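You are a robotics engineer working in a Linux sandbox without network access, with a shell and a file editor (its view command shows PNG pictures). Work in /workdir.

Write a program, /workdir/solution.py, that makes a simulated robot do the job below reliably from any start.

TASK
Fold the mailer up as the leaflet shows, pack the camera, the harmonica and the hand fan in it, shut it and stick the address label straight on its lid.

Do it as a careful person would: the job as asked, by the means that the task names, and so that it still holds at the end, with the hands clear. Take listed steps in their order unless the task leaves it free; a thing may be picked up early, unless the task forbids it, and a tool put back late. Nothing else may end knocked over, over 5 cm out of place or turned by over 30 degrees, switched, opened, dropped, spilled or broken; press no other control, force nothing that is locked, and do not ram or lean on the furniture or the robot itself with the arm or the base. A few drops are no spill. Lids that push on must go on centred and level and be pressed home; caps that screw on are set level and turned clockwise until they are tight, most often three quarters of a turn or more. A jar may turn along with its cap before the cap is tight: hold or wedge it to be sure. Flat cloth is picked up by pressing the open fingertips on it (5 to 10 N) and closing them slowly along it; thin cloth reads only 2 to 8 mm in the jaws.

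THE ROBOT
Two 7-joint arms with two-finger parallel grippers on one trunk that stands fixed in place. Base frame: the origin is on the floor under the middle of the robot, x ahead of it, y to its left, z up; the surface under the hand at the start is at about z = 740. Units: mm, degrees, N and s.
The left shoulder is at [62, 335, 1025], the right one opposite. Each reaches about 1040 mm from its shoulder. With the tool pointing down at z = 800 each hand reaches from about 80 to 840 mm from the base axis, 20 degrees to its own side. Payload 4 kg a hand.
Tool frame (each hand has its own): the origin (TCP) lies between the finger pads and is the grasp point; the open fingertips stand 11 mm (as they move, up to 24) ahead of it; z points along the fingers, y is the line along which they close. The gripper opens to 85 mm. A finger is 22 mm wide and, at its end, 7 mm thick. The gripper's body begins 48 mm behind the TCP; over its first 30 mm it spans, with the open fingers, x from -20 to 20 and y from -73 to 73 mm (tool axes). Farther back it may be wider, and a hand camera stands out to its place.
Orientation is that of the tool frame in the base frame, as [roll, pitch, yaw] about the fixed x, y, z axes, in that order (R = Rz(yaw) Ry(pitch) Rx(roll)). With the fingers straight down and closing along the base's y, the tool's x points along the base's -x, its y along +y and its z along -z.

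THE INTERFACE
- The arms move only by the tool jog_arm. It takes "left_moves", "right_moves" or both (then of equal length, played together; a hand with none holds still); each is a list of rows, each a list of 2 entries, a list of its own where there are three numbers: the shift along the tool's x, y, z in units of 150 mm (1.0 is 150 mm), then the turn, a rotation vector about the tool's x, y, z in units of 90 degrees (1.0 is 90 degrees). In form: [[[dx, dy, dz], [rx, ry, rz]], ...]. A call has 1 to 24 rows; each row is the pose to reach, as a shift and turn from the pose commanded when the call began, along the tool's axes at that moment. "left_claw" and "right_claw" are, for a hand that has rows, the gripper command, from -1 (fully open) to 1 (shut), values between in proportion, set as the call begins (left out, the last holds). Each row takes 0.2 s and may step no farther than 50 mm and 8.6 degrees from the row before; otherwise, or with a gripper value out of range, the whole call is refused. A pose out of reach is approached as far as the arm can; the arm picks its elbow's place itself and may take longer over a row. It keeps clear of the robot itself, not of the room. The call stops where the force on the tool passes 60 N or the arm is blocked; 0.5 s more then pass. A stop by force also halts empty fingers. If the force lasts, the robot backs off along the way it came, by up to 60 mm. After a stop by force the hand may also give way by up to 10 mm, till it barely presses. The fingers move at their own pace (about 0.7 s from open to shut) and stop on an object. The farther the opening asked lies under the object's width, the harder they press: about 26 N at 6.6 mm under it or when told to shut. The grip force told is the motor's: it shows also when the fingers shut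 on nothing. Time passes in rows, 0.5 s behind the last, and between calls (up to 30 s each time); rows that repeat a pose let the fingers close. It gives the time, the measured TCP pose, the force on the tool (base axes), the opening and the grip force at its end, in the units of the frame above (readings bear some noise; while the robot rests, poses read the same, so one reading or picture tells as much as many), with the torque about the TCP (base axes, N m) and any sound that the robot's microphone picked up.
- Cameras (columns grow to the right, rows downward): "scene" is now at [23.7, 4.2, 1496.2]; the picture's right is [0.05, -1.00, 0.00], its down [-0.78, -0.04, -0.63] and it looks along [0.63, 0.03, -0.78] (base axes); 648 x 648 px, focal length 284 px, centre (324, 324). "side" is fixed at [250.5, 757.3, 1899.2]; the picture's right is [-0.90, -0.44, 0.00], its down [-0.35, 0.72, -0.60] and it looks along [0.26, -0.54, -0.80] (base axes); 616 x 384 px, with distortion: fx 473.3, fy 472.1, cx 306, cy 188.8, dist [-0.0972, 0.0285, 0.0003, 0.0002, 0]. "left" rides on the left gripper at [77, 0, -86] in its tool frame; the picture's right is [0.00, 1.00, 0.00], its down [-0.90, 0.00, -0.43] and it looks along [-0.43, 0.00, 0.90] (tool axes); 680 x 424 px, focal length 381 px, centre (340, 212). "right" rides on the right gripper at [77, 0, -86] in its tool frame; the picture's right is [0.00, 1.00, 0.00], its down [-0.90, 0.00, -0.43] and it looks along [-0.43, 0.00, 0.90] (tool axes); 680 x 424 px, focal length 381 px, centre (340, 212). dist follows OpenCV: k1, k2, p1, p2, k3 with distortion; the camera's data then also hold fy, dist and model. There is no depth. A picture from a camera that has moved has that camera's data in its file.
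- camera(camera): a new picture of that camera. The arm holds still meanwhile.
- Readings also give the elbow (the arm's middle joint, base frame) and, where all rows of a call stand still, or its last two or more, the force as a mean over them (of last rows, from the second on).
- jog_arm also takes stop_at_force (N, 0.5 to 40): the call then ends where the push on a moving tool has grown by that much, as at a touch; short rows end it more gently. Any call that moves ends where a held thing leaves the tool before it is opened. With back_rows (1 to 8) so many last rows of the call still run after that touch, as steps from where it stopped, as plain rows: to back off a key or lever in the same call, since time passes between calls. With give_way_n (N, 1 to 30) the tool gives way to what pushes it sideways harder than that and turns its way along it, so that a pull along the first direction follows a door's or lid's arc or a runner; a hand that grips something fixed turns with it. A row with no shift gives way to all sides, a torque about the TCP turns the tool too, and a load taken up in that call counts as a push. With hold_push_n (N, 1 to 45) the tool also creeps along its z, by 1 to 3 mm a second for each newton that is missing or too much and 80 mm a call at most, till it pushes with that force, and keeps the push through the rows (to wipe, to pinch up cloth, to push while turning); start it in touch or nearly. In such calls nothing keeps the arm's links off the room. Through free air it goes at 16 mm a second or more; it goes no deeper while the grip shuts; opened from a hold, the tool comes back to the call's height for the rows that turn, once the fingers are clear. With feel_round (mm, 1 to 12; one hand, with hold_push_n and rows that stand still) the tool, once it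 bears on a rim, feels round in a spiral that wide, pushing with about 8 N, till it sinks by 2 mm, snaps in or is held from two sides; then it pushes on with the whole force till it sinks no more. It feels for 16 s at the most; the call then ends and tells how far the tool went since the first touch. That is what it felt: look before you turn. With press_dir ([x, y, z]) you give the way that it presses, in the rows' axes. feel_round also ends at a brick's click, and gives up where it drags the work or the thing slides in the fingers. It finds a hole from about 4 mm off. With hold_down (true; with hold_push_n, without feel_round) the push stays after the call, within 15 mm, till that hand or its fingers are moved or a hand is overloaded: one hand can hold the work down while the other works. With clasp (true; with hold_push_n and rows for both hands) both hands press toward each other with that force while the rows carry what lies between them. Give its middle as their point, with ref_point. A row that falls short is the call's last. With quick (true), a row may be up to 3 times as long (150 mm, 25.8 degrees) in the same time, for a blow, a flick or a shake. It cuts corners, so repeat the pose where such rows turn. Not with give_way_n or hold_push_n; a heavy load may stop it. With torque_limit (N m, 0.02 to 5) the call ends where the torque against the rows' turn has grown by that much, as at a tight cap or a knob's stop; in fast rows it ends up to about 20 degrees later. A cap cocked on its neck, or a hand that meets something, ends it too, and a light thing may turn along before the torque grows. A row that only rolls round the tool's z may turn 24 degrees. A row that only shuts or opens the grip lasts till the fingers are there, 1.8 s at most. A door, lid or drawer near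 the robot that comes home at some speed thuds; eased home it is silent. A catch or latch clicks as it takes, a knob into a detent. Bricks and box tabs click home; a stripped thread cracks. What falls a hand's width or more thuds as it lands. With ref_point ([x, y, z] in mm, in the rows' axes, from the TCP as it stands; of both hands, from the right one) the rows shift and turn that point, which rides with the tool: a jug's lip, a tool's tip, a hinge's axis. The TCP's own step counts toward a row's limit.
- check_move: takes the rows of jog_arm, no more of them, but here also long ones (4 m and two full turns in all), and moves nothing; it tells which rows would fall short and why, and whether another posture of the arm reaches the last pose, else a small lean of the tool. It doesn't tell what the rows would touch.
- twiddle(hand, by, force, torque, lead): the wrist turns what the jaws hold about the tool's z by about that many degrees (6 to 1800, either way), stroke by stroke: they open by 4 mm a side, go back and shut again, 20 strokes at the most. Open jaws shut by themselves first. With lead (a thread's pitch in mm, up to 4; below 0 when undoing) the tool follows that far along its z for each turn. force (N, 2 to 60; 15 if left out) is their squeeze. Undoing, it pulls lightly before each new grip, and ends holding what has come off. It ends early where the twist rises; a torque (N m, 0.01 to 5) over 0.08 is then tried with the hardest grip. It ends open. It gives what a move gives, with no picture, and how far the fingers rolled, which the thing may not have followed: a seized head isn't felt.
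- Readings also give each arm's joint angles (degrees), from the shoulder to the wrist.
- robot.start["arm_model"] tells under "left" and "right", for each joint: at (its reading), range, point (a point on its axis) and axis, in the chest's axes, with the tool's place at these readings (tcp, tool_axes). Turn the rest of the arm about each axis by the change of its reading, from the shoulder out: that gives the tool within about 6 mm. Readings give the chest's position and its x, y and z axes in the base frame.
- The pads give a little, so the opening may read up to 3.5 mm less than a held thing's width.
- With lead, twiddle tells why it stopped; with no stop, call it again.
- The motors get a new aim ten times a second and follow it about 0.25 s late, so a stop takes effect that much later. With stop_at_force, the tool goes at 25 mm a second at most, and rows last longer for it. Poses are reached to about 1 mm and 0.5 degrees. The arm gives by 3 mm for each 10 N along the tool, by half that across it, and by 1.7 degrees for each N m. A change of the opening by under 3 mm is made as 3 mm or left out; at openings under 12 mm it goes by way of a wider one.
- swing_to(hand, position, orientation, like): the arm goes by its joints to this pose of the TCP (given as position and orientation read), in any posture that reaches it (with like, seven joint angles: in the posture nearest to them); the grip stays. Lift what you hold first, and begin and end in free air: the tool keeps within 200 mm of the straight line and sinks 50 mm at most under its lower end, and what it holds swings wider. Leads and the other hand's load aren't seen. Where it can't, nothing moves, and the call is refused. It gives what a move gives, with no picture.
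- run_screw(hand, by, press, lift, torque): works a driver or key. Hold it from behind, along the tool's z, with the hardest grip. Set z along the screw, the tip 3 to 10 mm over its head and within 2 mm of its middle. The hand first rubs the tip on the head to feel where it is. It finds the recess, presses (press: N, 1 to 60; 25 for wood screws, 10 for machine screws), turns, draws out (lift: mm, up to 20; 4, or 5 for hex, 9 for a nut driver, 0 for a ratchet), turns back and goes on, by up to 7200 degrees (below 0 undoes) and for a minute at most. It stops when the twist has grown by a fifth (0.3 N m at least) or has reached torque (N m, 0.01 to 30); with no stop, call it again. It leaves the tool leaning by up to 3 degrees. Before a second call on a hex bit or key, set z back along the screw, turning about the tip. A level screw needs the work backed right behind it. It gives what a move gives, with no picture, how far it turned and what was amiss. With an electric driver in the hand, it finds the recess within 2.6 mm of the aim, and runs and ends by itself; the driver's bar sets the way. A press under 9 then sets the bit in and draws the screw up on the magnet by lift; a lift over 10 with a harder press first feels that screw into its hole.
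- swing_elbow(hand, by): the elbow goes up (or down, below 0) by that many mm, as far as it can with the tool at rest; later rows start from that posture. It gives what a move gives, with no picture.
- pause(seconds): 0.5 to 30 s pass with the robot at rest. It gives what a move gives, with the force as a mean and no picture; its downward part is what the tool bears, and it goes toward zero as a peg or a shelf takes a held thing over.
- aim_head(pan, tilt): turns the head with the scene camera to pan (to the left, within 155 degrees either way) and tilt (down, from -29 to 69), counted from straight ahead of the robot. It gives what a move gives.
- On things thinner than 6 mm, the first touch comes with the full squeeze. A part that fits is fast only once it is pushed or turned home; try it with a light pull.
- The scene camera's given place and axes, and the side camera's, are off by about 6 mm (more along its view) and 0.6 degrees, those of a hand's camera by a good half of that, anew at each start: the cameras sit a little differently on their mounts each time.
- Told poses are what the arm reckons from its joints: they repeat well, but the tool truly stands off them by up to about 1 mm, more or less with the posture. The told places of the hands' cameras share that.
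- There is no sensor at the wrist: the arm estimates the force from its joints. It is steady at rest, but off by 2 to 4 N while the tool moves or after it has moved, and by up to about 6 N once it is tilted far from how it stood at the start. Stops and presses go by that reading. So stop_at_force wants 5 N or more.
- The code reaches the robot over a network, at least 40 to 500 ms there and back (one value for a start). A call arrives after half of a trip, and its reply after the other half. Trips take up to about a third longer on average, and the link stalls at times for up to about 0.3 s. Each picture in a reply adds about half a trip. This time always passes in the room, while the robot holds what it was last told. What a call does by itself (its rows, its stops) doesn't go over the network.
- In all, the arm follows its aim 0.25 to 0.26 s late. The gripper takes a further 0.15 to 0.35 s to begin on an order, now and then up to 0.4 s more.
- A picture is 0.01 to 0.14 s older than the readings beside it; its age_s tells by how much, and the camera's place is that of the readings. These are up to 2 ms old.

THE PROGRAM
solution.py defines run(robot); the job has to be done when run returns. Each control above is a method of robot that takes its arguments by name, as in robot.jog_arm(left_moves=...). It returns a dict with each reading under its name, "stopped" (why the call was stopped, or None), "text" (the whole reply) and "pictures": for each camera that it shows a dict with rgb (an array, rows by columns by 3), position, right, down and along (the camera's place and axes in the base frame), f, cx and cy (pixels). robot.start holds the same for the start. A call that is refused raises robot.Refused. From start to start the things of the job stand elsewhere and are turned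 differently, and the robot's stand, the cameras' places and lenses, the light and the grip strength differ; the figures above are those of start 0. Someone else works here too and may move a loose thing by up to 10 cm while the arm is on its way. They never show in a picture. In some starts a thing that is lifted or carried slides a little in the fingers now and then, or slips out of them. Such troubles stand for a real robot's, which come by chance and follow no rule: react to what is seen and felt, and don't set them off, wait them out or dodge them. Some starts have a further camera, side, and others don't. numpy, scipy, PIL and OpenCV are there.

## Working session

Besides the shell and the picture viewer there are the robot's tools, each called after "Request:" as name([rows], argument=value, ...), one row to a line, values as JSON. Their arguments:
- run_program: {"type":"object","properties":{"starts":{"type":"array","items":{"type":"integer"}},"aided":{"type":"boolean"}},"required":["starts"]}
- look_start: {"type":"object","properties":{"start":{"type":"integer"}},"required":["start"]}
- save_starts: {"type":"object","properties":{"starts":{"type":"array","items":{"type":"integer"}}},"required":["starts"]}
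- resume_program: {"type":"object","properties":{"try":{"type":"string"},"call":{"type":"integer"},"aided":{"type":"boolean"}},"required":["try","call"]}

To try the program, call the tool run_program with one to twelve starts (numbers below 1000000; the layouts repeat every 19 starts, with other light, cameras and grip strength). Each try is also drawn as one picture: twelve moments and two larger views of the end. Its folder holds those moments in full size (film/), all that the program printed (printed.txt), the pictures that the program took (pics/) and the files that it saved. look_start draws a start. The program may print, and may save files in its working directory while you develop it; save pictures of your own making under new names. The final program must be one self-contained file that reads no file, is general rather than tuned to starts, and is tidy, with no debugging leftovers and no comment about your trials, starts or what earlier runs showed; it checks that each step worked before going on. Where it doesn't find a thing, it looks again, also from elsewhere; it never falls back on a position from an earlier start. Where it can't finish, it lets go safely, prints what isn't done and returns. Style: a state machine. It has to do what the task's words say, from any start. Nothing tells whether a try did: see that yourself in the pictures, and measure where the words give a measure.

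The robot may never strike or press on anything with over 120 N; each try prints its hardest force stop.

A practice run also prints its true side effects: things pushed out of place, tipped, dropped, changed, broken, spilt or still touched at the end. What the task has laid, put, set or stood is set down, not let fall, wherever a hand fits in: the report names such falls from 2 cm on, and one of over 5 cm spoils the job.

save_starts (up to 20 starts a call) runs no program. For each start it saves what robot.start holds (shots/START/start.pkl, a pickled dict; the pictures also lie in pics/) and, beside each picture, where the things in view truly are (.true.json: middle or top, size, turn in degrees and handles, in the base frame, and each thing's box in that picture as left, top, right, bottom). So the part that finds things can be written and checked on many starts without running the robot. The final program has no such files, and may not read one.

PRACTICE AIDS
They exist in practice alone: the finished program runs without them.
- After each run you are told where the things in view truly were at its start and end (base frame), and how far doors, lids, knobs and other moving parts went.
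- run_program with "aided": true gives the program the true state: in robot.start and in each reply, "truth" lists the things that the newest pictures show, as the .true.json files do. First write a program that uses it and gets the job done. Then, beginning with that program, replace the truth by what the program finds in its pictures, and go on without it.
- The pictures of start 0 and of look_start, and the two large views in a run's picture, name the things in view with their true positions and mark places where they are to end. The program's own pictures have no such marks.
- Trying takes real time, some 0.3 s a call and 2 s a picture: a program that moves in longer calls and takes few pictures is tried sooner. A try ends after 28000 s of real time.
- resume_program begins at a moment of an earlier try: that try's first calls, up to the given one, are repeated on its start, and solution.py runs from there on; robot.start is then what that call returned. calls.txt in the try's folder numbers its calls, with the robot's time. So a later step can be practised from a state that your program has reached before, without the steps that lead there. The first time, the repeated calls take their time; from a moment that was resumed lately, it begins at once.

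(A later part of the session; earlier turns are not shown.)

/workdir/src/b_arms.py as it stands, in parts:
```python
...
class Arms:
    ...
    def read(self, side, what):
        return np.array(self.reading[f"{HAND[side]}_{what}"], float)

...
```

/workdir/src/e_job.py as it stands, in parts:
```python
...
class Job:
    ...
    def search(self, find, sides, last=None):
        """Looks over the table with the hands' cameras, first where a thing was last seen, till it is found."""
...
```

```bash
cd /workdir; cat dev/b.py dev/ed.py dev/st.sh dev/lg.py dev/x.py dev/hooks.py 2>/dev/null; ls dev runs | head -180
```

```text
"""python3 dev/b.py [run[,run...] state-prefix [nth]] [stop=state]  : dev build"""
import sys,glob,pickle,base64,zlib,os,json
a=[x for x in sys.argv[1:] if '=' not in x]; o=dict(x.split('=') for x in sys.argv[1:] if '=' in x)
src='\n'.join(open(f).read().rstrip('\n')+'\n\n' for f in sorted(glob.glob('/workdir/src/*.py'))).rstrip('\n')+'\n'
if a==['final']: open('/workdir/solution.py','w').write(src); sys.exit()
extra=''
if a:
    all_=[]
    for r in a[0].split(','):
        d=(glob.glob(f'/workdir/runs/{r}') or sorted(glob.glob(f'/workdir/runs/{r}*')))[0]
        C=[c for c in (pickle.load(open(f,'rb')) for f in sorted(glob.glob(d+'/ck_*.pkl'))) if c['state'].startswith(a[1])]
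        c=C[int(a[2]) if len(a)>2 else 0]; print('resume',os.path.basename(d),'call',c['calls'],c['state'])
        c['t']=next((e['t'] for e in map(json.loads,open(d+'/log.jsonl')) if e['n']==c['calls'] and 't' in e),0)
        all_.append(c)
    extra+='RESUME=%r\n'%base64.b64encode(zlib.compress(pickle.dumps(all_)))
extra+='TRIES=%s\n'%o.get('tries',4)
if o.get('tries')=='1': extra+='Job.recover=lambda s,f:None\n'
if 'stop' in o: extra+='STOP=%r\n'%o['stop']
if 'x' in o: extra+=open('/workdir/dev/'+o['x']+'.py').read()+'\n'
open('/workdir/solution.py','w').write(src+open('/workdir/dev/hooks.py').read()+'\n'+extra+open('/workdir/dev/hooks2.py').read())
def sub(f,a,b,n=1):
    s=open(f).read(); assert s.count(a)>=1,(f,a); assert n==0 or s.count(a)==n,(f,a,s.count(a)); open(f,'w').write(s.replace(a,b))
def between(f,a,b,new):
    s=open(f).read(); i=s.index(a); j=s.index(b,i); open(f,'w').write(s[:i]+new+s[j:])
A,B,C,D,J=['/workdir/src/%s.py'%n for n in ('a_base','b_arms','c_eyes','d_poses','e_job')]
#!/bin/bash
# st.sh RUN "state prefix" count names [offset]
d=$(ls -d /workdir/runs/$1 /workdir/runs/$1* 2>/dev/null | sort | head -1); n=$(grep -a "^$2" $d/out.txt | head -1 | sed 's/.*#\([0-9]*\).*/\1/'); n=$((n+${5:-0}))
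python3 /workdir/dev/lg.py $1 $((n+1)) $((n+$3)) "$4" | sed 's/address label/lab/; s/; the commanded.*//; s/ jog / /'
"""python3 dev/lg.py run from to : log in the mailer's frame"""
import sys,json,glob,pickle
MOCK=1
for f in ('a_base','b_arms'): exec(open(f'/workdir/src/{f}.py').read())
exec(open('/workdir/dev/hooks.py').read())
d=sorted(glob.glob(f'/workdir/runs/{sys.argv[1]}*'))[0]; a,b=int(sys.argv[2]),int(sys.argv[3]); want=sys.argv[4].split(',') if len(sys.argv)>4 else None
m=None; prev={}; R_={}
for l in open(d+'/log.jsonl'):
    e=json.loads(l)
    if e['control']=='look': m={(k if isinstance(k,str) else tuple(k)):v for k,v in e['after']}; continue
    if m is None and e['n']>=a:
        m=[c['job']['mailer'] for c in (pickle.load(open(f,'rb')) for f in sorted(glob.glob(d+'/ck_*.pkl'))) if c['calls']<e['n']][-1]
    o=[]; R_.update(e); e={**R_,'truth':e.get('truth',[])}
    if 'left_position' not in e or 'right_position' not in e: continue
    for s,h in HAND.items():
        p=np.array(e[h+'_position']); R=Rotation.from_euler('xyz',e[h+'_orientation'],degrees=True).as_matrix(); w=e[h+'_grip_width']; f=np.array(e[h+'_contact_force'])
        if m and (h not in prev or np.abs(prev[h]-np.r_[p,w,f]).max()>1.5):
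            B=Frame.of(m); o.append('%s(%.0f %.0f %.0f) w%.1f f(%.0f %.0f %.0f)'%(h[0].upper(),*B.local(p+R[:,2]*tip_reach(min(w,85))),w,*(f@B.axes)))
        prev[h]=np.r_[p,w,f]
    if not a<=e['n']<=b or e['control']=='camera': continue
    T={t['name']:t for t in e.get('truth',[])}
    if 'mailer' in T and m: o.append('M(%.0f %.0f %.0f %.0f)'%(*Frame.of(m).local(T['mailer']['centre']),wrap(T['mailer']['yaw']+90-m['yaw'])))
    o+=['%s=%.0f'%(short(KEY[n]),t['now']) for n,t in T.items() if n in KEY and (not want or short(KEY[n]) in want)]
    o+=['%s(%.0f %.0f %.0f %.0f)'%(n,*Frame.of(m).local(t['centre']),wrap(t['yaw']-m['yaw'])) for n,t in T.items() if want and n in want and n not in KEY]
    print(e['n'],e['control'][:3],*o,*e['heard'],e['stopped'] or '',*e['short'])
    if e['n']>=b: break
def _rel(self):
    arms=self.arms; box=self.box()
    def show(w):
        t=TRUE.get('address label')
        if t: print(w,box.local(t['centre']).round(),round(wrap(t['yaw']+90-self.mailer['yaw']),1),(arms.force(LEFT)@box.axes).round(1),(arms.force(RIGHT)@box.axes).round(1))
    arms.grip(LEFT,12); show('open')
    for i in range(5):
        arms.shift(LEFT,box.way(WAY),step=4); show(i)
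        self.eyes.view('scene')
    arms.back_off(LEFT,60,step=10); show('back')
    self.holding.pop(LEFT); self.park(LEFT,height=200); self.eyes.view('left'); show('parked')
    arms.lift(RIGHT,35,step=10); self.eyes.view('left'); show('up')
    raise SystemExit
WAY=(-8,0,0)
STATES['press the label down']=(_rel,(),None)

# ---- development hooks
import json,pickle
MOCK='MOCK' in globals()
LOG=None if MOCK else open('log.jsonl','w')
SH={'mailer ':'','left ':'L','right ':'R','front ':'f','back ':'b','inner wall':'in','outer wall':'out','wall top':'top','lid wing':'wing','tuck flap':'tuck'}
KEY={'mailer front wall':'front','mailer back wall':'back','mailer lid':'lid','mailer tuck flap':'flap'}
for _s,_n in HAND.items():
    for _k,_v in {'front ear':'front_ear','back ear':'back_ear','lid wing':'wing','outer wall':'outer','wall top':'top','inner wall':'inner'}.items(): KEY[f'mailer {_n} {_k}']=(_v,_s)
TRUE={}; CALLS=[0]
_call=Arms.call
def _logged(self,control,**k):
    r=_call(self,control,**k); CALLS[0]+=1
    if control!='camera': TRUE.clear()
    TRUE.update({t['name']:t for t in r.get('truth',[])})
    if LOG:
        LOG.write(json.dumps({'n':CALLS[0],'control':control,'camera':k.get('camera'),**{a:b for a,b in r.items() if a not in('pictures','arm_model','text')},'heard':re.findall(r"heard:.*",r['text']),'short':re.findall(r".*short by.*",r['text']),
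            'pos':r['pictures'][k['camera']]['position'] if control=='camera' else None},default=lambda o:o.tolist())+'\n'); LOG.flush()
    return r
Arms.call=_logged
def short(k): return k if isinstance(k,str) else 'RL'[k[1]>0]+k[0].replace('_ear','E').replace('front','f').replace('back','b')
def compare(m):
    o=[]
    if 'mailer' in TRUE:
        t=TRUE['mailer']; o.append('err %.0f %.0f %.0f'%(m['x']-t['centre'][0],m['y']-t['centre'][1],wrap(m['yaw']-t['yaw']-90)))
    for k in FOLDS:
        t=[TRUE[n]['now'] for n in KEY if KEY[n]==k and n in TRUE]
        if t and abs(t[0]-m[k])>3: o.append('%s=%.0f(%.0f)'%(short(k),m[k],t[0]))
        elif abs(m[k])>4 and abs(m[k]-90)>4: o.append('%s=%.0f'%(short(k),m[k]))
    return '[%.0f %.0f %.1f] '%(m['x'],m['y'],m['yaw'])+' '.join(o)
dev:
b.py
b.sh
clear.py
dbg.py
dry.py
dry_all.py
e1.py
e2.py
e3.py
e4.py
e5.py
e6.py
e7.py
ed.py
edge0.py
ends.py
geo.py
hooks.py
hooks2.py
jt.py
jt2.py
kin.py
last.sh
lay.py
layouts.py
lg.py
lib0.py
mock.py
mont.py
motion.py
moved.py
off.py
r.py
r_full.py
r_pack.py
raw.sh
s1.py
s2.py
s3.py
side.py
st.sh
t_blank.py
t_cal.py
t_cam.py
t_grid.py
t_in.py
t_item.py
t_items.py
t_lab.py
t_lock.py
t_look.py
t_plan.py
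t_plan4.py
t_slip.py
t_yaw.py
x.py
y.py

runs:
002_start0
003_start0
004_start0
005_start0
006_start0
007_start0
008_start0
009_start0
010_start18
011_start13
012_start13
013_start18
013_start7
014_start18
015_start18
016_start18
016_start4
017_start18
018_start18
019_start18
020_start18
021_start18
022_start18
023_start18
024_start18
025_start18
026_start18
027_start18
028_start18
029_start18
030_start18
031_start18
032_start18
033_start18
034_start18
035_start18
036_start18
037_start18
038_start18
039_start18
040_start18
041_start18
042_start18
043_start18
044_start18
045_start18
046_start18
047_start18
048_start18
049_start18
050_start18
051_start18
052_start18
053_start18
054_start18
055_start18
056_start18
057_start18
058_start18
059_start18
060_start13
060_start4
060_start9
061_start18
062_start18
063_start18
064_start18
065_start18
066_start18
067_start18
068_start18
069_start18
070_start18
071_start10
071_start16
071_start2
071_start7
072_start16
073_start7
074_start16
075_start0
075_start11
075_start13
075_start3
075_start4
075_start8
076_start8
077_start8
078_start8
079_start8
080_start8
081_start8
082_start8
083_start1
083_start13
083_start3
083_start4
083_start5
083_start6
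084_start5
085_start12
085_start14
085_start15
085_start17
085_start2
085_start23
085_start7
085_start9
086_start0
086_start10
086_start11
086_start16
086_start17
086_start18
086_start23
086_start7
086_start8
087_start16
088_start16
089_start17
```

```bash
cd /workdir; cat dev/hooks2.py; python3 dev/b.py; ls runs | tail -22
```

```text
# ---- development hooks on the job
import base64,zlib,traceback,time
RESUME=globals().get('RESUME'); STOP=globals().get('STOP')
_look=Job.look
def _seen(self,expected=None,hands=None):
    before=dict(self.mailer); _look(self,expected,hands)
    if LOG: LOG.write(json.dumps({'n':CALLS[0],'control':'look','before':[[k,v] for k,v in before.items()],'expected':[[k,v] for k,v in (expected or {}).items()],'after':[[k,v] for k,v in self.mailer.items()]})+'\n')
    print('  #%d'%CALLS[0],compare(self.mailer))
Job.look=_seen
def _snapshot(job):
    return dict(job={k:v for k,v in vars(job).items() if k not in('arms','eyes')},mounts=job.eyes.mounts,aim=job.arms.aim,calls=CALLS[0])
def _wrapped(state,action):
    def f(job,*a):
        print('%s #%d t%.0f'%(state,CALLS[0],job.arms.reading['t']))
        pickle.dump({**_snapshot(job),'state':state},open('ck_%04d.pkl'%CALLS[0],'wb'))
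        if state==STOP: raise SystemExit
        try: return action(job,*a)
        except Trouble as t: print('  TROUBLE #%d'%CALLS[0],t); FAILS.append('%s: %s'%(state,str(t)[:70])); raise
    return f
FAILS=[]
for _k,_v in list(STATES.items()): STATES[_k]=(_wrapped(_k,_v[0]),*_v[1:])
_init=Job.__init__
def _resumed(self,robot):
    _init(self,robot)
    if RESUME:
        d=min(pickle.loads(zlib.decompress(base64.b64decode(RESUME))),key=lambda c:0.2*abs(c['t']-robot.start['t'])+sum(np.linalg.norm(c['aim'][s][0]-self.arms.pose(s)[0]) for s in HAND))
        vars(self).update(d['job']); self.eyes.mounts=d['mounts']; self.arms.aim=d['aim']; CALLS[0]=d['calls']
        for k in list(STATES):
            if k==d['state']: break
            STATES[k]=STATES.pop(k)
Job.__init__=_resumed
_run=run
def run(robot):
    import builtins,io
    out=open('out.txt','w'); p=builtins.print; last=[]
    def quiet(*a,**k): p(*a,**k,file=out); out.flush(); last.append(' '.join(map(str,a)))
    globals()['print']=quiet
    try: _run(robot)
    except SystemExit: pass
    except Exception: quiet(traceback.format_exc()[-700:])
    p('\n'.join(l[:130] if l.startswith('Stopped') else l for l in last[-2:])[-800:]); p('FAILS',FAILS)
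088_start16
089_start17
090_start3
091_start7
092_start3
093_start17
094_start3
095_start3
096_start10
096_start23
096_start31
096_start32
097_start31
098_start23
099_start38
099_start39
099_start40
099_start41
099_start43
099_start44
099_start45
099_start46
```

Request:
run_program(starts=[47,49,52,53,54,55,56], aided=true)

```text
start 47: the program ran to its end; ended at 909 s after 407 calls; force stops 0; side effects: none; picture: runs/100_start47/film.png
truly, at the start (base frame, mm): mailer middle [411.0, 51.0, 741.0], turned -120.0 degrees; camera middle [404.0, -245.0, 750.0], turned 15.0 degrees; mailer inside top [415.0, 49.0, 743.0], turned -120.0 degrees; harmonica middle [358.0, -389.0, 749.0], turned -28.0 degrees; hand fan middle [677.0, -355.0, 748.0], turned 20.0 degrees; address label middle [401.0, 359.0, 815.0], turned -80.0 degrees; mailer right lid wing middle [522.0, -149.0, 741.0], turned to 0.0 degrees (shut 90.0, open 0.0); mailer back wall middle [497.0, 2.0, 741.0], turned to -0.0 degrees (shut 90.0, open 0.0); mailer left outer wall middle [480.0, 171.0, 741.0], turned to 0.0 degrees (shut 90.0, open 0.0); mailer left back ear middle [560.0, 114.0, 741.0], turned to 0.0 degrees (shut 90.0, open 0.0); mailer right back ear middle [431.0, -109.0, 741.0], turned to 0.0 degrees (shut 90.0, open 0.0); mailer front wall middle [326.0, 100.0, 741.0], turned to 0.0 degrees (shut 90.0, open 0.0); mailer left wall top middle [499.0, 204.0, 741.0], turned to 0.0 degrees (shut 90.0, open 0.0); mailer left front ear middle [391.0, 211.0, 741.0], turned to -0.0 degrees (shut 90.0, open 0.0); mailer lid middle [580.0, -47.0, 741.0], turned to -0.0 degrees (shut 90.0, open 0.0); mailer left inner wall middle [518.0, 236.0, 741.0], turned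 to 0.0 degrees (shut 90.0, open 0.0)
truly, at the end (base frame, mm): mailer middle [455.0, 2.0, 741.0], turned -92.0 degrees; camera middle [459.0, 28.0, 753.0], turned 179.0 degrees; mailer inside top [459.0, 2.0, 743.0], turned -92.0 degrees; harmonica middle [460.0, -31.0, 752.0], turned -2.0 degrees; hand fan middle [446.0, 1.0, 771.0], turned 88.0 degrees; address label middle [459.0, 4.0, 810.0], turned -91.0 degrees; mailer left wall top middle [459.0, 103.0, 810.0], turned to 92.8 degrees (shut 90.0, open 0.0); mailer right wall top middle [452.0, -98.0, 811.0], turned to 90.2 degrees (shut 90.0, open 0.0); mailer left outer wall middle [459.0, 106.0, 776.0], turned to 89.6 degrees (shut 90.0, open 0.0); mailer right outer wall middle [452.0, -101.0, 776.0], turned to 89.6 degrees (shut 90.0, open 0.0); mailer left lid wing middle [460.0, 92.0, 782.0], turned to 95.7 degrees (shut 90.0, open 0.0); mailer left front ear middle [424.0, 104.0, 775.0], turned to 89.6 degrees (shut 90.0, open 0.0); label feeder middle [438.0, 366.0, 777.0], turned -80.0 degrees; mailer right lid wing middle [453.0, -88.0, 782.0], turned to 93.7 degrees (shut 90.0, open 0.0); mailer left inner wall middle [459.0, 99.0, 776.0], turned to 86.6 degrees (shut 90.0, open 0.0); mailer right front ear middle [416.0, -96.0, 775.0], turned to 89.6 degrees (shut 90.0, open 0.0)
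truly, parts that move: mailer right lid wing turns from 90 (shut) to 0 (open) degrees: 0 at the start, 0 to 165.1 on the way, 93.7 at the end; mailer back wall turns from 90 (shut) to 0 (open) degrees: -0 at the start, -0 to 91.1 on the way, 90.6 at the end; mailer left outer wall turns from 90 (shut) to 0 (open) degrees: 0 at the start, 0 to 90.4 on the way, 89.6 at the end; mailer left back ear turns from 90 (shut) to 0 (open) degrees: 0 at the start, -3.6 to 90 on the way, 89.6 at the end; mailer right back ear turns from 90 (shut) to 0 (open) degrees: 0 at the start, -3.6 to 90 on the way, 89.6 at the end; mailer front wall turns from 90 (shut) to 0 (open) degrees: 0 at the start, 0 to 161.5 on the way, 89.4 at the end; mailer left wall top turns from 90 (shut) to 0 (open) degrees: 0 at the start, -1.3 to 99 on the way, 92.8 at the end; mailer left front ear turns from 90 (shut) to 0 (open) degrees: -0 at the start, -78.9 to 166.3 on the way, 89.6 at the end
  #404 [456 1 -1.9] err 1 -1 0 lid=86 Linner=90(87)
   label [3.5 1.9] 0.9 0.9310344827586207
FAILS []

start 49: the program ran to its end; ended at 739 s after 411 calls; force stops 0; side effects: none; picture: runs/100_start49/film.png
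truly, at the start (base frame, mm): mailer middle [554.0, 13.0, 741.0], turned -41.0 degrees; camera middle [572.0, -248.0, 750.0], turned -179.0 degrees; mailer inside top [557.0, 16.0, 743.0], turned -41.0 degrees; harmonica middle [621.0, -343.0, 749.0], turned 55.0 degrees; hand fan middle [741.0, -315.0, 748.0], turned 103.0 degrees; address label middle [663.0, 395.0, 815.0], turned -109.0 degrees; mailer left back ear middle [521.0, 171.0, 741.0], turned to 0.0 degrees (shut 90.0, open 0.0); mailer left outer wall middle [450.0, 103.0, 741.0], turned to 0.0 degrees (shut 90.0, open 0.0); mailer left lid wing middle [594.0, 238.0, 741.0], turned to 0.0 degrees (shut 90.0, open 0.0); mailer left wall top middle [421.0, 128.0, 741.0], turned to 0.0 degrees (shut 90.0, open 0.0); mailer left inner wall middle [393.0, 153.0, 741.0], turned to 0.0 degrees (shut 90.0, open 0.0); mailer back wall middle [619.0, 87.0, 741.0], turned to -0.0 degrees (shut 90.0, open 0.0); mailer lid middle [682.0, 160.0, 741.0], turned to -0.0 degrees (shut 90.0, open 0.0); mailer left front ear middle [393.0, 24.0, 741.0], turned to -0.0 degrees (shut 90.0, open 0.0); mailer tuck flap middle [744.0, 231.0, 741.0], turned to -0.0 degrees (shut 90.0, open 0.0); mailer front wall middle [490.0, -61.0, 741.0], turned to 0.0 degrees (shut 90.0, open 0.0)
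truly, at the end (base frame, mm): mailer middle [469.0, 7.0, 741.0], turned -91.0 degrees; camera middle [471.0, 33.0, 753.0], turned 179.0 degrees; mailer inside top [473.0, 7.0, 743.0], turned -91.0 degrees; harmonica middle [469.0, -26.0, 752.0], turned 179.0 degrees; hand fan middle [460.0, 10.0, 771.0], turned 89.0 degrees; address label middle [468.0, 6.0, 810.0], turned -90.0 degrees; mailer right wall top middle [467.0, -93.0, 811.0], turned to 88.7 degrees (shut 90.0, open 0.0); mailer left wall top middle [472.0, 107.0, 811.0], turned to 88.3 degrees (shut 90.0, open 0.0); mailer right outer wall middle [467.0, -97.0, 776.0], turned to 89.6 degrees (shut 90.0, open 0.0); mailer right lid wing middle [468.0, -83.0, 782.0], turned to 94.3 degrees (shut 90.0, open 0.0); mailer left outer wall middle [472.0, 110.0, 776.0], turned to 89.6 degrees (shut 90.0, open 0.0); mailer left lid wing middle [473.0, 97.0, 782.0], turned to 93.2 degrees (shut 90.0, open 0.0); mailer left front ear middle [436.0, 108.0, 775.0], turned to 89.6 degrees (shut 90.0, open 0.0); mailer right front ear middle [432.0, -92.0, 775.0], turned to 89.6 degrees (shut 90.0, open 0.0); mailer right inner wall middle [467.0, -90.0, 777.0], turned to 90.7 degrees (shut 90.0, open 0.0); mailer left inner wall middle [472.0, 103.0, 777.0], turned to 91.1 degrees (shut 90.0, open 0.0)
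truly, parts that move: mailer left back ear turns from 90 (shut) to 0 (open) degrees: 0 at the start, -2.9 to 90 on the way, 89.6 at the end; mailer left outer wall turns from 90 (shut) to 0 (open) degrees: 0 at the start, 0 to 90.4 on the way, 89.6 at the end; mailer left lid wing turns from 90 (shut) to 0 (open) degrees: 0 at the start, 0 to 167 on the way, 93.2 at the end; mailer left wall top turns from 90 (shut) to 0 (open) degrees: 0 at the start, -1.1 to 98.6 on the way, 88.3 at the end; mailer left inner wall turns from 90 (shut) to 0 (open) degrees: 0 at the start, 0 to 109.1 on the way, 91.1 at the end; mailer back wall turns from 90 (shut) to 0 (open) degrees: -0 at the start, -0 to 91.1 on the way, 90.6 at the end; mailer lid turns from 90 (shut) to 0 (open) degrees: -0 at the start, -15.9 to 91.5 on the way, 91.5 at the end; mailer left front ear turns from 90 (shut) to 0 (open) degrees: -0 at the start, -78 to 168.4 on the way, 89.6 at the end
  #408 [469 8 -1.5] err -0 1 -1
   label [-1.6 -0.8] 1.3 0.935672514619883
FAILS []

start 52: the program ran to its end; ended at 839 s after 416 calls; force stops 0; side effects: none; picture: runs/100_start52/film.png
truly, at the start (base frame, mm): mailer middle [568.0, 44.0, 741.0], turned -80.0 degrees; camera middle [524.0, -340.0, 750.0], turned 52.0 degrees; mailer inside top [572.0, 45.0, 743.0], turned -80.0 degrees; harmonica middle [686.0, -276.0, 749.0], turned -158.0 degrees; hand fan middle [658.0, -452.0, 748.0], turned -44.0 degrees; address label middle [453.0, 379.0, 815.0], turned -106.0 degrees; mailer left front ear middle [450.0, 154.0, 741.0], turned to -0.0 degrees (shut 90.0, open 0.0); mailer left outer wall middle [544.0, 180.0, 741.0], turned to 0.0 degrees (shut 90.0, open 0.0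); mailer front wall middle [471.0, 27.0, 741.0], turned to 0.0 degrees (shut 90.0, open 0.0); mailer left wall top middle [537.0, 217.0, 741.0], turned to 0.0 degrees (shut 90.0, open 0.0); mailer left inner wall middle [531.0, 254.0, 741.0], turned to 0.0 degrees (shut 90.0, open 0.0); label feeder middle [489.0, 368.0, 777.0], turned -106.0 degrees; mailer right inner wall middle [605.0, -166.0, 741.0], turned to 0.0 degrees (shut 90.0, open 0.0); mailer left back ear middle [641.0, 188.0, 741.0], turned to 0.0 degrees (shut 90.0, open 0.0); mailer back wall middle [665.0, 61.0, 741.0], turned to -0.0 degrees (shut 90.0, open 0.0); mailer right wall top middle [598.0, -129.0, 741.0], turned to 0.0 degrees (shut 90.0, open 0.0)
truly, at the end (base frame, mm): mailer middle [466.0, 7.0, 741.0], turned -90.0 degrees; camera middle [465.0, 33.0, 753.0], turned -179.0 degrees; mailer inside top [470.0, 7.0, 743.0], turned -90.0 degrees; harmonica middle [469.0, -26.0, 752.0], turned 0.0 degrees; hand fan middle [456.0, 8.0, 771.0], turned -91.0 degrees; address label middle [471.0, 7.0, 810.0], turned -89.0 degrees; mailer left wall top middle [466.0, 107.0, 811.0], turned to 89.8 degrees (shut 90.0, open 0.0); mailer right wall top middle [466.0, -94.0, 810.0], turned to 91.0 degrees (shut 90.0, open 0.0); mailer left outer wall middle [466.0, 110.0, 776.0], turned to 89.6 degrees (shut 90.0, open 0.0); mailer right outer wall middle [466.0, -97.0, 776.0], turned to 89.6 degrees (shut 90.0, open 0.0); mailer left lid wing middle [467.0, 96.0, 782.0], turned to 95.5 degrees (shut 90.0, open 0.0); mailer right lid wing middle [467.0, -84.0, 782.0], turned to 93.5 degrees (shut 90.0, open 0.0); mailer left front ear middle [431.0, 107.0, 775.0], turned to 89.6 degrees (shut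 90.0, open 0.0); mailer right front ear middle [431.0, -94.0, 775.0], turned to 89.6 degrees (shut 90.0, open 0.0); mailer left inner wall middle [466.0, 103.0, 777.0], turned to 89.6 degrees (shut 90.0, open 0.0); label feeder middle [489.0, 368.0, 777.0], turned -106.0 degrees
truly, parts that move: mailer left front ear turns from 90 (shut) to 0 (open) degrees: -0 at the start, -78.6 to 168.4 on the way, 89.6 at the end; mailer left outer wall turns from 90 (shut) to 0 (open) degrees: 0 at the start, 0 to 90.4 on the way, 89.6 at the end; mailer front wall turns from 90 (shut) to 0 (open) degrees: 0 at the start, 0 to 161.4 on the way, 89.4 at the end; mailer left wall top turns from 90 (shut) to 0 (open) degrees: 0 at the start, -1.2 to 99.3 on the way, 89.8 at the end; mailer left inner wall turns from 90 (shut) to 0 (open) degrees: 0 at the start, 0 to 108.2 on the way, 89.6 at the end; mailer right inner wall turns from 90 (shut) to 0 (open) degrees: 0 at the start, 0 to 104.5 on the way, 88.4 at the end; mailer left back ear turns from 90 (shut) to 0 (open) degrees: 0 at the start, -3.7 to 90 on the way, 89.6 at the end; mailer back wall turns from 90 (shut) to 0 (open) degrees: -0 at the start, -0 to 91.1 on the way, 90.6 at the end
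  #413 [466 7 0.0] err 0 -0 0 lid=86 Lwing=102(96)
   label [4.6 0.5] 0.9 0.875
FAILS []

start 53: the program ran to its end; ended at 808 s after 409 calls; force stops 0; side effects: none; picture: runs/100_start53/film.png
truly, at the start (base frame, mm): mailer middle [511.0, -111.0, 741.0], turned -75.0 degrees; camera middle [534.0, -526.0, 750.0], turned 28.0 degrees; mailer inside top [515.0, -110.0, 743.0], turned -75.0 degrees; harmonica middle [771.0, -255.0, 749.0], turned -160.0 degrees; hand fan middle [818.0, -376.0, 748.0], turned -127.0 degrees; address label middle [555.0, 316.0, 815.0], turned -71.0 degrees; mailer left front ear middle [384.0, -11.0, 741.0], turned to -0.0 degrees (shut 90.0, open 0.0); mailer left wall top middle [466.0, 60.0, 741.0], turned to 0.0 degrees (shut 90.0, open 0.0); mailer left inner wall middle [457.0, 96.0, 741.0], turned to 0.0 degrees (shut 90.0, open 0.0); mailer left outer wall middle [476.0, 23.0, 741.0], turned to 0.0 degrees (shut 90.0, open 0.0); mailer right inner wall middle [565.0, -317.0, 741.0], turned to 0.0 degrees (shut 90.0, open 0.0); mailer right front ear middle [449.0, -260.0, 741.0], turned to -0.0 degrees (shut 90.0, open 0.0); mailer right wall top middle [555.0, -281.0, 741.0], turned to 0.0 degrees (shut 90.0, open 0.0); mailer right outer wall middle [546.0, -244.0, 741.0], turned to 0.0 degrees (shut 90.0, open 0.0); mailer front wall middle [416.0, -135.0, 741.0], turned to 0.0 degrees (shut 90.0, open 0.0); mailer left back ear middle [572.0, 39.0, 741.0], turned to 0.0 degrees (shut 90.0, open 0.0)
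truly, at the end (base frame, mm): mailer middle [466.0, 10.0, 741.0], turned -90.0 degrees; camera middle [467.0, 37.0, 753.0], turned 180.0 degrees; mailer inside top [470.0, 10.0, 743.0], turned -90.0 degrees; harmonica middle [467.0, -23.0, 752.0], turned 0.0 degrees; hand fan middle [455.0, 10.0, 771.0], turned -90.0 degrees; address label middle [471.0, 11.0, 810.0], turned -89.0 degrees; mailer left wall top middle [467.0, 110.0, 811.0], turned to 89.7 degrees (shut 90.0, open 0.0); mailer right wall top middle [465.0, -90.0, 811.0], turned to 90.3 degrees (shut 90.0, open 0.0); mailer left outer wall middle [467.0, 114.0, 776.0], turned to 89.6 degrees (shut 90.0, open 0.0); mailer left lid wing middle [468.0, 101.0, 782.0], turned to 93.1 degrees (shut 90.0, open 0.0); mailer right outer wall middle [465.0, -93.0, 776.0], turned to 89.6 degrees (shut 90.0, open 0.0); mailer right lid wing middle [466.0, -80.0, 782.0], turned to 95.0 degrees (shut 90.0, open 0.0); mailer left front ear middle [431.0, 110.0, 775.0], turned to 89.6 degrees (shut 90.0, open 0.0); mailer right front ear middle [430.0, -90.0, 775.0], turned to 89.6 degrees (shut 90.0, open 0.0); mailer left inner wall middle [467.0, 106.0, 777.0], turned to 89.7 degrees (shut 90.0, open 0.0); mailer right inner wall middle [465.0, -86.0, 776.0], turned to 89.1 degrees (shut 90.0, open 0.0)
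truly, parts that move: mailer left front ear turns from 90 (shut) to 0 (open) degrees: -0 at the start, -77.6 to 168.5 on the way, 89.6 at the end; mailer left wall top turns from 90 (shut) to 0 (open) degrees: 0 at the start, -1.1 to 98.6 on the way, 89.7 at the end; mailer left inner wall turns from 90 (shut) to 0 (open) degrees: 0 at the start, 0 to 107.4 on the way, 89.7 at the end; mailer left outer wall turns from 90 (shut) to 0 (open) degrees: 0 at the start, 0 to 90.4 on the way, 89.6 at the end; mailer right inner wall turns from 90 (shut) to 0 (open) degrees: 0 at the start, -0.2 to 107.2 on the way, 89.1 at the end; mailer right front ear turns from 90 (shut) to 0 (open) degrees: -0 at the start, -77.6 to 170.1 on the way, 89.6 at the end; mailer right wall top turns from 90 (shut) to 0 (open) degrees: 0 at the start, -0.2 to 99 on the way, 90.3 at the end; mailer right outer wall turns from 90 (shut) to 0 (open) degrees: 0 at the start, 0 to 90.4 on the way, 89.6 at the end
  #406 [466 10 -0.2] err -0 0 -0 Lwing=95
   label [4.3 1. ] 1.3 0.75
FAILS []

start 54: the program ran to its end; ended at 817 s after 399 calls; force stops 0; side effects: none; picture: runs/100_start54/film.png
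truly, at the start (base frame, mm): mailer middle [558.0, -21.0, 741.0], turned -81.0 degrees; camera middle [472.0, -376.0, 750.0], turned -57.0 degrees; mailer inside top [561.0, -21.0, 743.0], turned -81.0 degrees; harmonica middle [590.0, -376.0, 749.0], turned 67.0 degrees; hand fan middle [703.0, -282.0, 748.0], turned 92.0 degrees; address label middle [529.0, 433.0, 815.0], turned -70.0 degrees; mailer left outer wall middle [537.0, 115.0, 741.0], turned to 0.0 degrees (shut 90.0, open 0.0); mailer left wall top middle [531.0, 153.0, 741.0], turned to 0.0 degrees (shut 90.0, open 0.0); mailer left front ear middle [442.0, 91.0, 741.0], turned to -0.0 degrees (shut 90.0, open 0.0); mailer left back ear middle [634.0, 121.0, 741.0], turned to 0.0 degrees (shut 90.0, open 0.0); mailer left inner wall middle [525.0, 189.0, 741.0], turned to 0.0 degrees (shut 90.0, open 0.0); mailer right inner wall middle [590.0, -232.0, 741.0], turned to 0.0 degrees (shut 90.0, open 0.0); mailer front wall middle [460.0, -36.0, 741.0], turned to 0.0 degrees (shut 90.0, open 0.0); mailer back wall middle [655.0, -6.0, 741.0], turned to -0.0 degrees (shut 90.0, open 0.0); mailer right wall top middle [584.0, -195.0, 741.0], turned to 0.0 degrees (shut 90.0, open 0.0); mailer right front ear middle [481.0, -163.0, 741.0], turned to -0.0 degrees (shut 90.0, open 0.0)
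truly, at the end (base frame, mm): mailer middle [468.0, 11.0, 741.0], turned -91.0 degrees; camera middle [471.0, 38.0, 753.0], turned 0.0 degrees; mailer inside top [472.0, 11.0, 743.0], turned -91.0 degrees; hand fan middle [457.0, 15.0, 771.0], turned 92.0 degrees; address label middle [467.0, 11.0, 810.0], turned -89.0 degrees; mailer right wall top middle [467.0, -89.0, 811.0], turned to 90.0 degrees (shut 90.0, open 0.0); mailer left wall top middle [470.0, 111.0, 810.0], turned to 91.0 degrees (shut 90.0, open 0.0); mailer right outer wall middle [467.0, -92.0, 776.0], turned to 89.6 degrees (shut 90.0, open 0.0); mailer right lid wing middle [468.0, -79.0, 782.0], turned to 94.8 degrees (shut 90.0, open 0.0); mailer left outer wall middle [470.0, 115.0, 776.0], turned to 89.6 degrees (shut 90.0, open 0.0); mailer left lid wing middle [470.0, 102.0, 782.0], turned to 93.5 degrees (shut 90.0, open 0.0); mailer right front ear middle [432.0, -89.0, 775.0], turned to 89.6 degrees (shut 90.0, open 0.0); mailer left front ear middle [434.0, 112.0, 775.0], turned to 89.6 degrees (shut 90.0, open 0.0); mailer right inner wall middle [467.0, -85.0, 777.0], turned to 89.4 degrees (shut 90.0, open 0.0); mailer left inner wall middle [470.0, 107.0, 776.0], turned to 88.4 degrees (shut 90.0, open 0.0); mailer right back ear middle [502.0, -89.0, 774.0], turned to 89.6 degrees (shut 90.0, open 0.0)
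truly, parts that move: mailer left outer wall turns from 90 (shut) to 0 (open) degrees: 0 at the start, 0 to 90.4 on the way, 89.6 at the end; mailer left wall top turns from 90 (shut) to 0 (open) degrees: 0 at the start, -1.2 to 98.9 on the way, 91 at the end; mailer left front ear turns from 90 (shut) to 0 (open) degrees: -0 at the start, -77.4 to 169.1 on the way, 89.6 at the end; mailer left back ear turns from 90 (shut) to 0 (open) degrees: 0 at the start, -2.1 to 90 on the way, 89.6 at the end; mailer left inner wall turns from 90 (shut) to 0 (open) degrees: 0 at the start, 0 to 106 on the way, 88.4 at the end; mailer right inner wall turns from 90 (shut) to 0 (open) degrees: 0 at the start, 0 to 102.3 on the way, 89.4 at the end; mailer front wall turns from 90 (shut) to 0 (open) degrees: 0 at the start, 0 to 161 on the way, 89.4 at the end; mailer back wall turns from 90 (shut) to 0 (open) degrees: -0 at the start, -0 to 91.1 on the way, 90.6 at the end
  #396 [470 11 -0.7] err 2 0 0 lid=86
   label [-2.1  0.1] 2.2 0.8222222222222222
FAILS []

start 55: the program ran to its end; ended at 881 s after 414 calls; force stops 0; side effects: none; picture: runs/100_start55/film.png
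truly, at the start (base frame, mm): mailer middle [553.0, 98.0, 741.0], turned -121.0 degrees; camera middle [383.0, -189.0, 750.0], turned 70.0 degrees; mailer inside top [557.0, 96.0, 743.0], turned -121.0 degrees; harmonica middle [440.0, -339.0, 749.0], turned 68.0 degrees; hand fan middle [601.0, -383.0, 748.0], turned -161.0 degrees; address label middle [618.0, 420.0, 815.0], turned -71.0 degrees; mailer left front ear middle [536.0, 258.0, 741.0], turned to -0.0 degrees (shut 90.0, open 0.0); mailer front wall middle [469.0, 148.0, 741.0], turned to 0.0 degrees (shut 90.0, open 0.0); mailer right inner wall middle [444.0, -85.0, 741.0], turned to 0.0 degrees (shut 90.0, open 0.0); mailer left outer wall middle [624.0, 216.0, 741.0], turned to 0.0 degrees (shut 90.0, open 0.0); mailer right back ear middle [571.0, -62.0, 741.0], turned to 0.0 degrees (shut 90.0, open 0.0); mailer right wall top middle [463.0, -53.0, 741.0], turned to 0.0 degrees (shut 90.0, open 0.0); mailer left wall top middle [643.0, 249.0, 741.0], turned to 0.0 degrees (shut 90.0, open 0.0); mailer right outer wall middle [483.0, -21.0, 741.0], turned to 0.0 degrees (shut 90.0, open 0.0); mailer right lid wing middle [661.0, -104.0, 741.0], turned to 0.0 degrees (shut 90.0, open 0.0); mailer left inner wall middle [663.0, 281.0, 741.0], turned to 0.0 degrees (shut 90.0, open 0.0)
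truly, at the end (base frame, mm): mailer middle [464.0, 6.0, 741.0], turned -92.0 degrees; camera middle [469.0, 34.0, 753.0], turned 179.0 degrees; mailer inside top [468.0, 6.0, 743.0], turned -92.0 degrees; harmonica middle [469.0, -26.0, 752.0], turned 179.0 degrees; hand fan middle [455.0, 9.0, 771.0], turned -92.0 degrees; address label middle [463.0, 6.0, 810.0], turned -90.0 degrees; mailer right wall top middle [461.0, -94.0, 811.0], turned to 89.9 degrees (shut 90.0, open 0.0); mailer left wall top middle [467.0, 106.0, 811.0], turned to 89.2 degrees (shut 90.0, open 0.0); mailer right outer wall middle [461.0, -97.0, 776.0], turned to 89.6 degrees (shut 90.0, open 0.0); mailer right lid wing middle [463.0, -83.0, 782.0], turned to 96.0 degrees (shut 90.0, open 0.0); mailer left outer wall middle [467.0, 110.0, 776.0], turned to 89.6 degrees (shut 90.0, open 0.0); mailer left lid wing middle [468.0, 96.0, 782.0], turned to 94.0 degrees (shut 90.0, open 0.0); mailer right front ear middle [426.0, -93.0, 775.0], turned to 89.6 degrees (shut 90.0, open 0.0); mailer right inner wall middle [462.0, -90.0, 777.0], turned to 89.5 degrees (shut 90.0, open 0.0); mailer left front ear middle [431.0, 107.0, 775.0], turned to 89.6 degrees (shut 90.0, open 0.0); mailer left inner wall middle [467.0, 103.0, 777.0], turned to 90.2 degrees (shut 90.0, open 0.0)
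truly, parts that move: mailer left front ear turns from 90 (shut) to 0 (open) degrees: -0 at the start, -77.4 to 168.6 on the way, 89.6 at the end; mailer front wall turns from 90 (shut) to 0 (open) degrees: 0 at the start, 0 to 161 on the way, 89.4 at the end; mailer right inner wall turns from 90 (shut) to 0 (open) degrees: 0 at the start, -0.2 to 107.4 on the way, 89.5 at the end; mailer left outer wall turns from 90 (shut) to 0 (open) degrees: 0 at the start, 0 to 90.4 on the way, 89.6 at the end; mailer right back ear turns from 90 (shut) to 0 (open) degrees: 0 at the start, -2.2 to 90 on the way, 89.6 at the end; mailer right wall top turns from 90 (shut) to 0 (open) degrees: 0 at the start, -0.2 to 99.4 on the way, 89.9 at the end; mailer left wall top turns from 90 (shut) to 0 (open) degrees: 0 at the start, -1.2 to 98.7 on the way, 89.2 at the end; mailer right outer wall turns from 90 (shut) to 0 (open) degrees: 0 at the start, 0 to 90.4 on the way, 89.6 at the end
  #411 [465 7 -1.5] err 1 1 1 Lwing=94 Rwing=96
   label [-1.5 -0.1] 1.6 0.8735632183908046
FAILS []

start 56: the program ran to its end; ended at 837 s after 398 calls; force stops 0; side effects: none; picture: runs/100_start56/film.png
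truly, at the start (base frame, mm): mailer middle [478.0, 45.0, 741.0], turned -92.0 degrees; camera middle [452.0, -350.0, 750.0], turned 123.0 degrees; mailer inside top [482.0, 45.0, 743.0], turned -92.0 degrees; harmonica middle [566.0, -276.0, 749.0], turned -61.0 degrees; hand fan middle [787.0, -295.0, 748.0], turned 117.0 degrees; address label middle [469.0, 398.0, 815.0], turned -85.0 degrees; mailer left outer wall middle [484.0, 183.0, 741.0], turned to 0.0 degrees (shut 90.0, open 0.0); mailer left front ear middle [386.0, 177.0, 741.0], turned to -0.0 degrees (shut 90.0, open 0.0); mailer left wall top middle [485.0, 220.0, 741.0], turned to 0.0 degrees (shut 90.0, open 0.0); mailer front wall middle [380.0, 49.0, 741.0], turned to 0.0 degrees (shut 90.0, open 0.0); mailer left inner wall middle [487.0, 258.0, 741.0], turned to 0.0 degrees (shut 90.0, open 0.0); mailer left back ear middle [580.0, 170.0, 741.0], turned to 0.0 degrees (shut 90.0, open 0.0); mailer right inner wall middle [470.0, -168.0, 741.0], turned to 0.0 degrees (shut 90.0, open 0.0); mailer back wall middle [577.0, 41.0, 741.0], turned to -0.0 degrees (shut 90.0, open 0.0); mailer right wall top middle [471.0, -131.0, 741.0], turned to 0.0 degrees (shut 90.0, open 0.0); mailer right outer wall middle [473.0, -93.0, 741.0], turned to 0.0 degrees (shut 90.0, open 0.0)
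truly, at the end (base frame, mm): mailer middle [458.0, 9.0, 741.0], turned -90.0 degrees; camera middle [462.0, 35.0, 753.0], turned 180.0 degrees; mailer inside top [462.0, 9.0, 743.0], turned -90.0 degrees; harmonica middle [462.0, -24.0, 752.0], turned 0.0 degrees; address label middle [462.0, 9.0, 810.0], turned -91.0 degrees; mailer right wall top middle [457.0, -91.0, 810.0], turned to 91.7 degrees (shut 90.0, open 0.0); mailer left wall top middle [459.0, 109.0, 811.0], turned to 89.1 degrees (shut 90.0, open 0.0); mailer right outer wall middle [457.0, -95.0, 776.0], turned to 89.6 degrees (shut 90.0, open 0.0); mailer right lid wing middle [458.0, -81.0, 782.0], turned to 95.4 degrees (shut 90.0, open 0.0); mailer left outer wall middle [459.0, 112.0, 776.0], turned to 89.6 degrees (shut 90.0, open 0.0); mailer left lid wing middle [460.0, 100.0, 782.0], turned to 92.8 degrees (shut 90.0, open 0.0); mailer right front ear middle [422.0, -91.0, 775.0], turned to 89.6 degrees (shut 90.0, open 0.0); mailer left front ear middle [423.0, 109.0, 775.0], turned to 89.6 degrees (shut 90.0, open 0.0); mailer right inner wall middle [457.0, -87.0, 776.0], turned to 87.7 degrees (shut 90.0, open 0.0); mailer left inner wall middle [459.0, 105.0, 777.0], turned to 90.3 degrees (shut 90.0, open 0.0); mailer right back ear middle [492.0, -91.0, 774.0], turned to 89.6 degrees (shut 90.0, open 0.0)
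truly, parts that move: mailer left outer wall turns from 90 (shut) to 0 (open) degrees: 0 at the start, 0 to 90.4 on the way, 89.6 at the end; mailer left front ear turns from 90 (shut) to 0 (open) degrees: -0 at the start, -78.1 to 168.7 on the way, 89.6 at the end; mailer left wall top turns from 90 (shut) to 0 (open) degrees: 0 at the start, -1.2 to 98.8 on the way, 89.1 at the end; mailer front wall turns from 90 (shut) to 0 (open) degrees: 0 at the start, 0 to 161.2 on the way, 89.4 at the end; mailer left inner wall turns from 90 (shut) to 0 (open) degrees: 0 at the start, 0 to 107.9 on the way, 90.3 at the end; mailer left back ear turns from 90 (shut) to 0 (open) degrees: 0 at the start, -2.9 to 90 on the way, 89.6 at the end; mailer right inner wall turns from 90 (shut) to 0 (open) degrees: 0 at the start, -0.3 to 110.1 on the way, 87.7 at the end; mailer back wall turns from 90 (shut) to 0 (open) degrees: -0 at the start, -0 to 91.1 on the way, 90.6 at the end
  #395 [458 10 -0.1] err 0 1 -0 lid=86 Rwing=95
   label [3.7 0.5] -0.7 0.9069767441860465
FAILS []
```

```bash
cd /workdir; cat dev/t_slip.py; python3 dev/t_slip.py | tail -40; dev/st.sh 100_start56 "pack the harmonica" 22 harmonica; python3 - <<'E'
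import json
L=[json.loads(l) for l in open('/workdir/runs/100_start56/log.jsonl')]
import re
n=int(re.search(r'pack the harmonica #(\d+)',open('/workdir/runs/100_start56/out.txt').read()).group(1))
print([(e['n'],round(e['t'],1)) for e in L if 't' in e and n<e['n']<n+16])
print([t for e in L if e['n']==n+2 for t in e.get('truth',[])][:3])
E
```

```text
import sys,json,glob,re,numpy as np
n=0
for d in sorted(glob.glob('/workdir/runs/*')):
    try: L=[json.loads(l) for l in open(d+'/log.jsonl')]
    except Exception: continue
    L=[e for e in L if 'left_position' in e and 'right_position' in e]
    for h in ('left','right'):
        g=None
        for i,e in enumerate(L):
            T={t['name']:t for t in e.get('truth',[])}; p=np.array(e[h+'_position']); w=e[h+'_grip_width']
            if g is None:
                for name,wd in (('camera',54),('harmonica',28),('harmonica',19),('hand fan',20),('address label',.4)):
                    if name in T and abs(w-wd)<(3 if wd>1 else .3) and e[h+'_gripper_force']>8 and np.linalg.norm(np.array(T[name]['centre'])-p)<(40 if wd>1 else 70) and abs(L[i-1][h+'_grip_width']-w)>5:
                        g=dict(name=name,t=e['t'],p=p,w=w,i=i,rel=[])
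            if g:
                from scipy.spatial.transform import Rotation as R
                Rm=R.from_euler('xyz',e[h+'_orientation'],degrees=True).as_matrix()
                if e['stopped'] and 'left the tool' in e['stopped'] and h in e['stopped']:
                    print(d.split('/')[-1],g['name'],'SLIP after %.1f s, last ok %.1f s, moved'%(e['t']-g['t'],L[i-1]['t']-g['t']),(p-g['p']).round(),e['stopped'][:18]); g=None; n+=1
                elif abs(w-g['w'])>4:
                    r=np.array(g['rel'])
                    if len(r)>1 and g['name']!='address label' and np.abs(r-r[0]).max()>3: print(d.split('/')[-1],g['name'],'slid',(r-r[0]).round().astype(int).tolist())
                    g=None; n+=1
                elif g['name'] in T: g['rel'].append(np.r_[(np.array(T[g['name']]['centre'])-p)@Rm,T[g['name']].get('tilt',0)])
print(n,'holds')
042_start18 hand fan slid [[0, 0, 0, 0], [1, 0, 0, 0], [0, 1, 0, -5], [-1, 1, -21, -5], [-1, 2, -38, 9]]
043_start18 hand fan slid [[0, 0, 0, 0], [1, 1, 0, 0], [0, 0, -1, -5], [1, 1, -1, -5], [0, 0, 0, -5], [0, 0, -1, -5]]
051_start18 address label SLIP after 14.0 s, last ok 12.7 s, moved [67.  4. 61.] stopped in row 4 (
053_start18 address label SLIP after 23.0 s, last ok 21.8 s, moved [ 9.  2. 56.] stopped in row 1 (
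066_start18 hand fan slid [[0, 0, 0, 0], [1, 0, 0, 0], [1, 0, -1, -5], [0, 0, -1, -5], [0, 0, -1, -5], [0, 0, 0, -5]]
067_start18 address label SLIP after 9.5 s, last ok 8.4 s, moved [57.  4. 64.] stopped in row 3 (
071_start10 camera slid [[0, 0, 0, 0], [-1, -1, 0, 0], [-1, 0, 0, 10], [0, 0, -1, 10], [-1, 0, -1, 10], [0, 0, 0, 10]]
071_start2 harmonica SLIP after 3.4 s, last ok 1.3 s, moved [-85.  14.  68.] stopped in row 7 (
071_start7 address label SLIP after 7.4 s, last ok 4.0 s, moved [48.  5. 53.] stopped in row 15 
075_start13 camera slid [[0, 0, 0, 0], [0, 0, 0, 0], [-1, 1, -1, 10], [-1, 0, 0, 10], [-1, 0, 0, 10], [-1, 0, 0, 10]]
075_start4 harmonica SLIP after 1.4 s, last ok 0.0 s, moved [ 15. -66.  36.] stopped in row 5 (
083_start1 camera SLIP after 1.6 s, last ok 0.0 s, moved [-0.  0. 50.] stopped in row 2 (
083_start13 camera slid [[0, 0, 0, 0], [0, -1, 0, 0], [-1, -1, 0, 10], [0, -1, 0, 10], [-1, -1, -1, 10], [-1, 0, 0, 10]]
083_start13 hand fan slid [[0, 0, 0, 0], [0, 0, 0, 0], [-2, 0, 0, -6], [-2, 0, 0, -6], [-2, 0, 0, -6], [-2, -1, 0, -6]]
085_start15 hand fan slid [[0, 0, 0, 0], [0, -1, 0, 0], [-1, 0, 0, -9], [-1, 0, 0, -9], [-1, 0, 0, -9], [-1, 0, 0, -9]]
085_start9 harmonica SLIP after 1.2 s, last ok 0.0 s, moved [ 0.  0. 50.] stopped in row 2 (
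086_start0 hand fan slid [[0, 0, 0, 0], [-1, 0, 1, 5], [-1, 0, 1, 2], [-1, 0, 1, 2], [0, 0, 0, 2], [-1, 1, 1, -3]]
086_start7 harmonica SLIP after 6.7 s, last ok 5.3 s, moved [ 20. 275. 105.] stopped in row 5 (
096_start10 camera slid [[0, 0, 0, 0], [0, 0, 0, 0], [0, 1, 1, 7], [0, 0, 0, 7], [0, 0, 0, 7], [-1, 1, 0, 7]]
096_start32 camera slid [[0, 0, 0, 0], [0, 1, 0, 0], [0, 0, -1, 8], [0, 0, -1, 8], [0, 0, 0, 8], [0, 0, 0, 8]]
096_start32 hand fan slid [[0, 0, 0, 0], [0, 0, 0, 0], [0, -1, 0, -8], [0, -1, -1, -8], [0, 0, 0, -8], [0, -1, 0, -7]]
099_start40 hand fan SLIP after 2.7 s, last ok 1.0 s, moved [-168.   64.   95.] stopped in row 6 (
099_start43 camera slid [[0, 0, 0, 0], [1, 0, 0, 0], [2, 2, -1, 0], [3, 2, 0, 0], [3, 2, 0, 0], [4, 3, 0, 0]]
100_start53 hand fan slid [[0, 0, 0, 0], [-1, 0, 0, 0], [-1, 0, 0, -7], [0, 0, 0, -7], [0, 0, 0, -7], [0, 0, 0, -7]]
204 holds
254 R(83 -255 138) w85.0 f(0 1 -0) M(-1 -1 1 -0) harmonica(106 -286 9 -64) 
256 R(105 -287 49) w66.1 f(0 -1 1) M(-1 -1 1 -0) harmonica(106 -286 9 -64) 
258 R(104 -287 10) w66.1 f(-0 1 -0) M(-1 -1 1 -0) harmonica(106 -286 9 -64) 
259 R(104 -287 4) w28.0 f(0 1 0) M(-1 -1 1 -0) harmonica(104 -287 9 -64) 
260 R(105 -287 54) w28.0 f(2 -1 -1) M(-1 -1 1 -0) harmonica(105 -288 60 -64) 
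261 R(-41 -251 109) w28.0 f(-1 1 -2) M(-1 -1 1 -0) harmonica(-40 -252 115 -0) 
262 R(4 -34 82) w28.0 f(0 -0 -1) M(-1 -1 1 -0) harmonica(5 -34 88 -0) 
263 R(3 -34 20) w28.0 f(-0 2 -0) M(-1 -1 1 -0) harmonica(4 -34 26 -0) 
264 R(4 -34 7) w28.0 f(0 1 0) M(-1 -1 1 -0) harmonica(5 -34 13 -0) stopped in row 5 (right hand): the force on the tool changed by as much as was asked
265 R(4 -34 8) w37.1 f(1 0 -0) M(-1 -1 1 -0) harmonica(5 -34 12 -0) 
266 R(-41 -251 109) w37.1 f(-1 -1 -2) M(-1 -1 1 -0) harmonica(5 -34 12 -0) 
267 R(-25 -216 300) w0.0 f(1 -2 -1) M(-1 -1 1 -0) harmonica(5 -34 12 -0) 
271 R(296 -275 134) w85.0 f(-0 1 0) M(-1 -1 1 -0) harmonica(5 -34 12 -0) 
273 R(324 -306 48) w58.4 f(0 -1 -2) M(-1 -1 1 -0) harmonica(5 -34 12 -0) 
275 R(323 -306 7) w58.4 f(-1 -0 0) M(-1 -1 1 -0) harmonica(5 -34 12 -0) 
[(254, 535.6), (256, 537.5), (258, 540.4), (259, 542.2), (260, 543.6), (261, 546.4), (262, 548.5), (263, 550.1), (264, 552.1), (265, 553.5), (266, 556.1), (267, 558.5)]
[{'name': 'mailer', 'centre': [461.0, 9.0, 741.0], 'size': [206.0, 128.0, 3.0], 'yaw': -90.0, 'tilt': 0, 'foot_top_z': [740.0, 743.0]}, {'name': 'camera', 'centre': [467.0, 34.0, 753.0], 'size': [92.0, 54.0, 20.0], 'yaw': -180.0, 'tilt': 0, 'foot_top_z': [743.0, 763.0]}, {'name': 'mailer inside', 'top': [465.0, 9.0, 743.0], 'size': [162.0, 101.0], 'yaw': -90.0}]
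```

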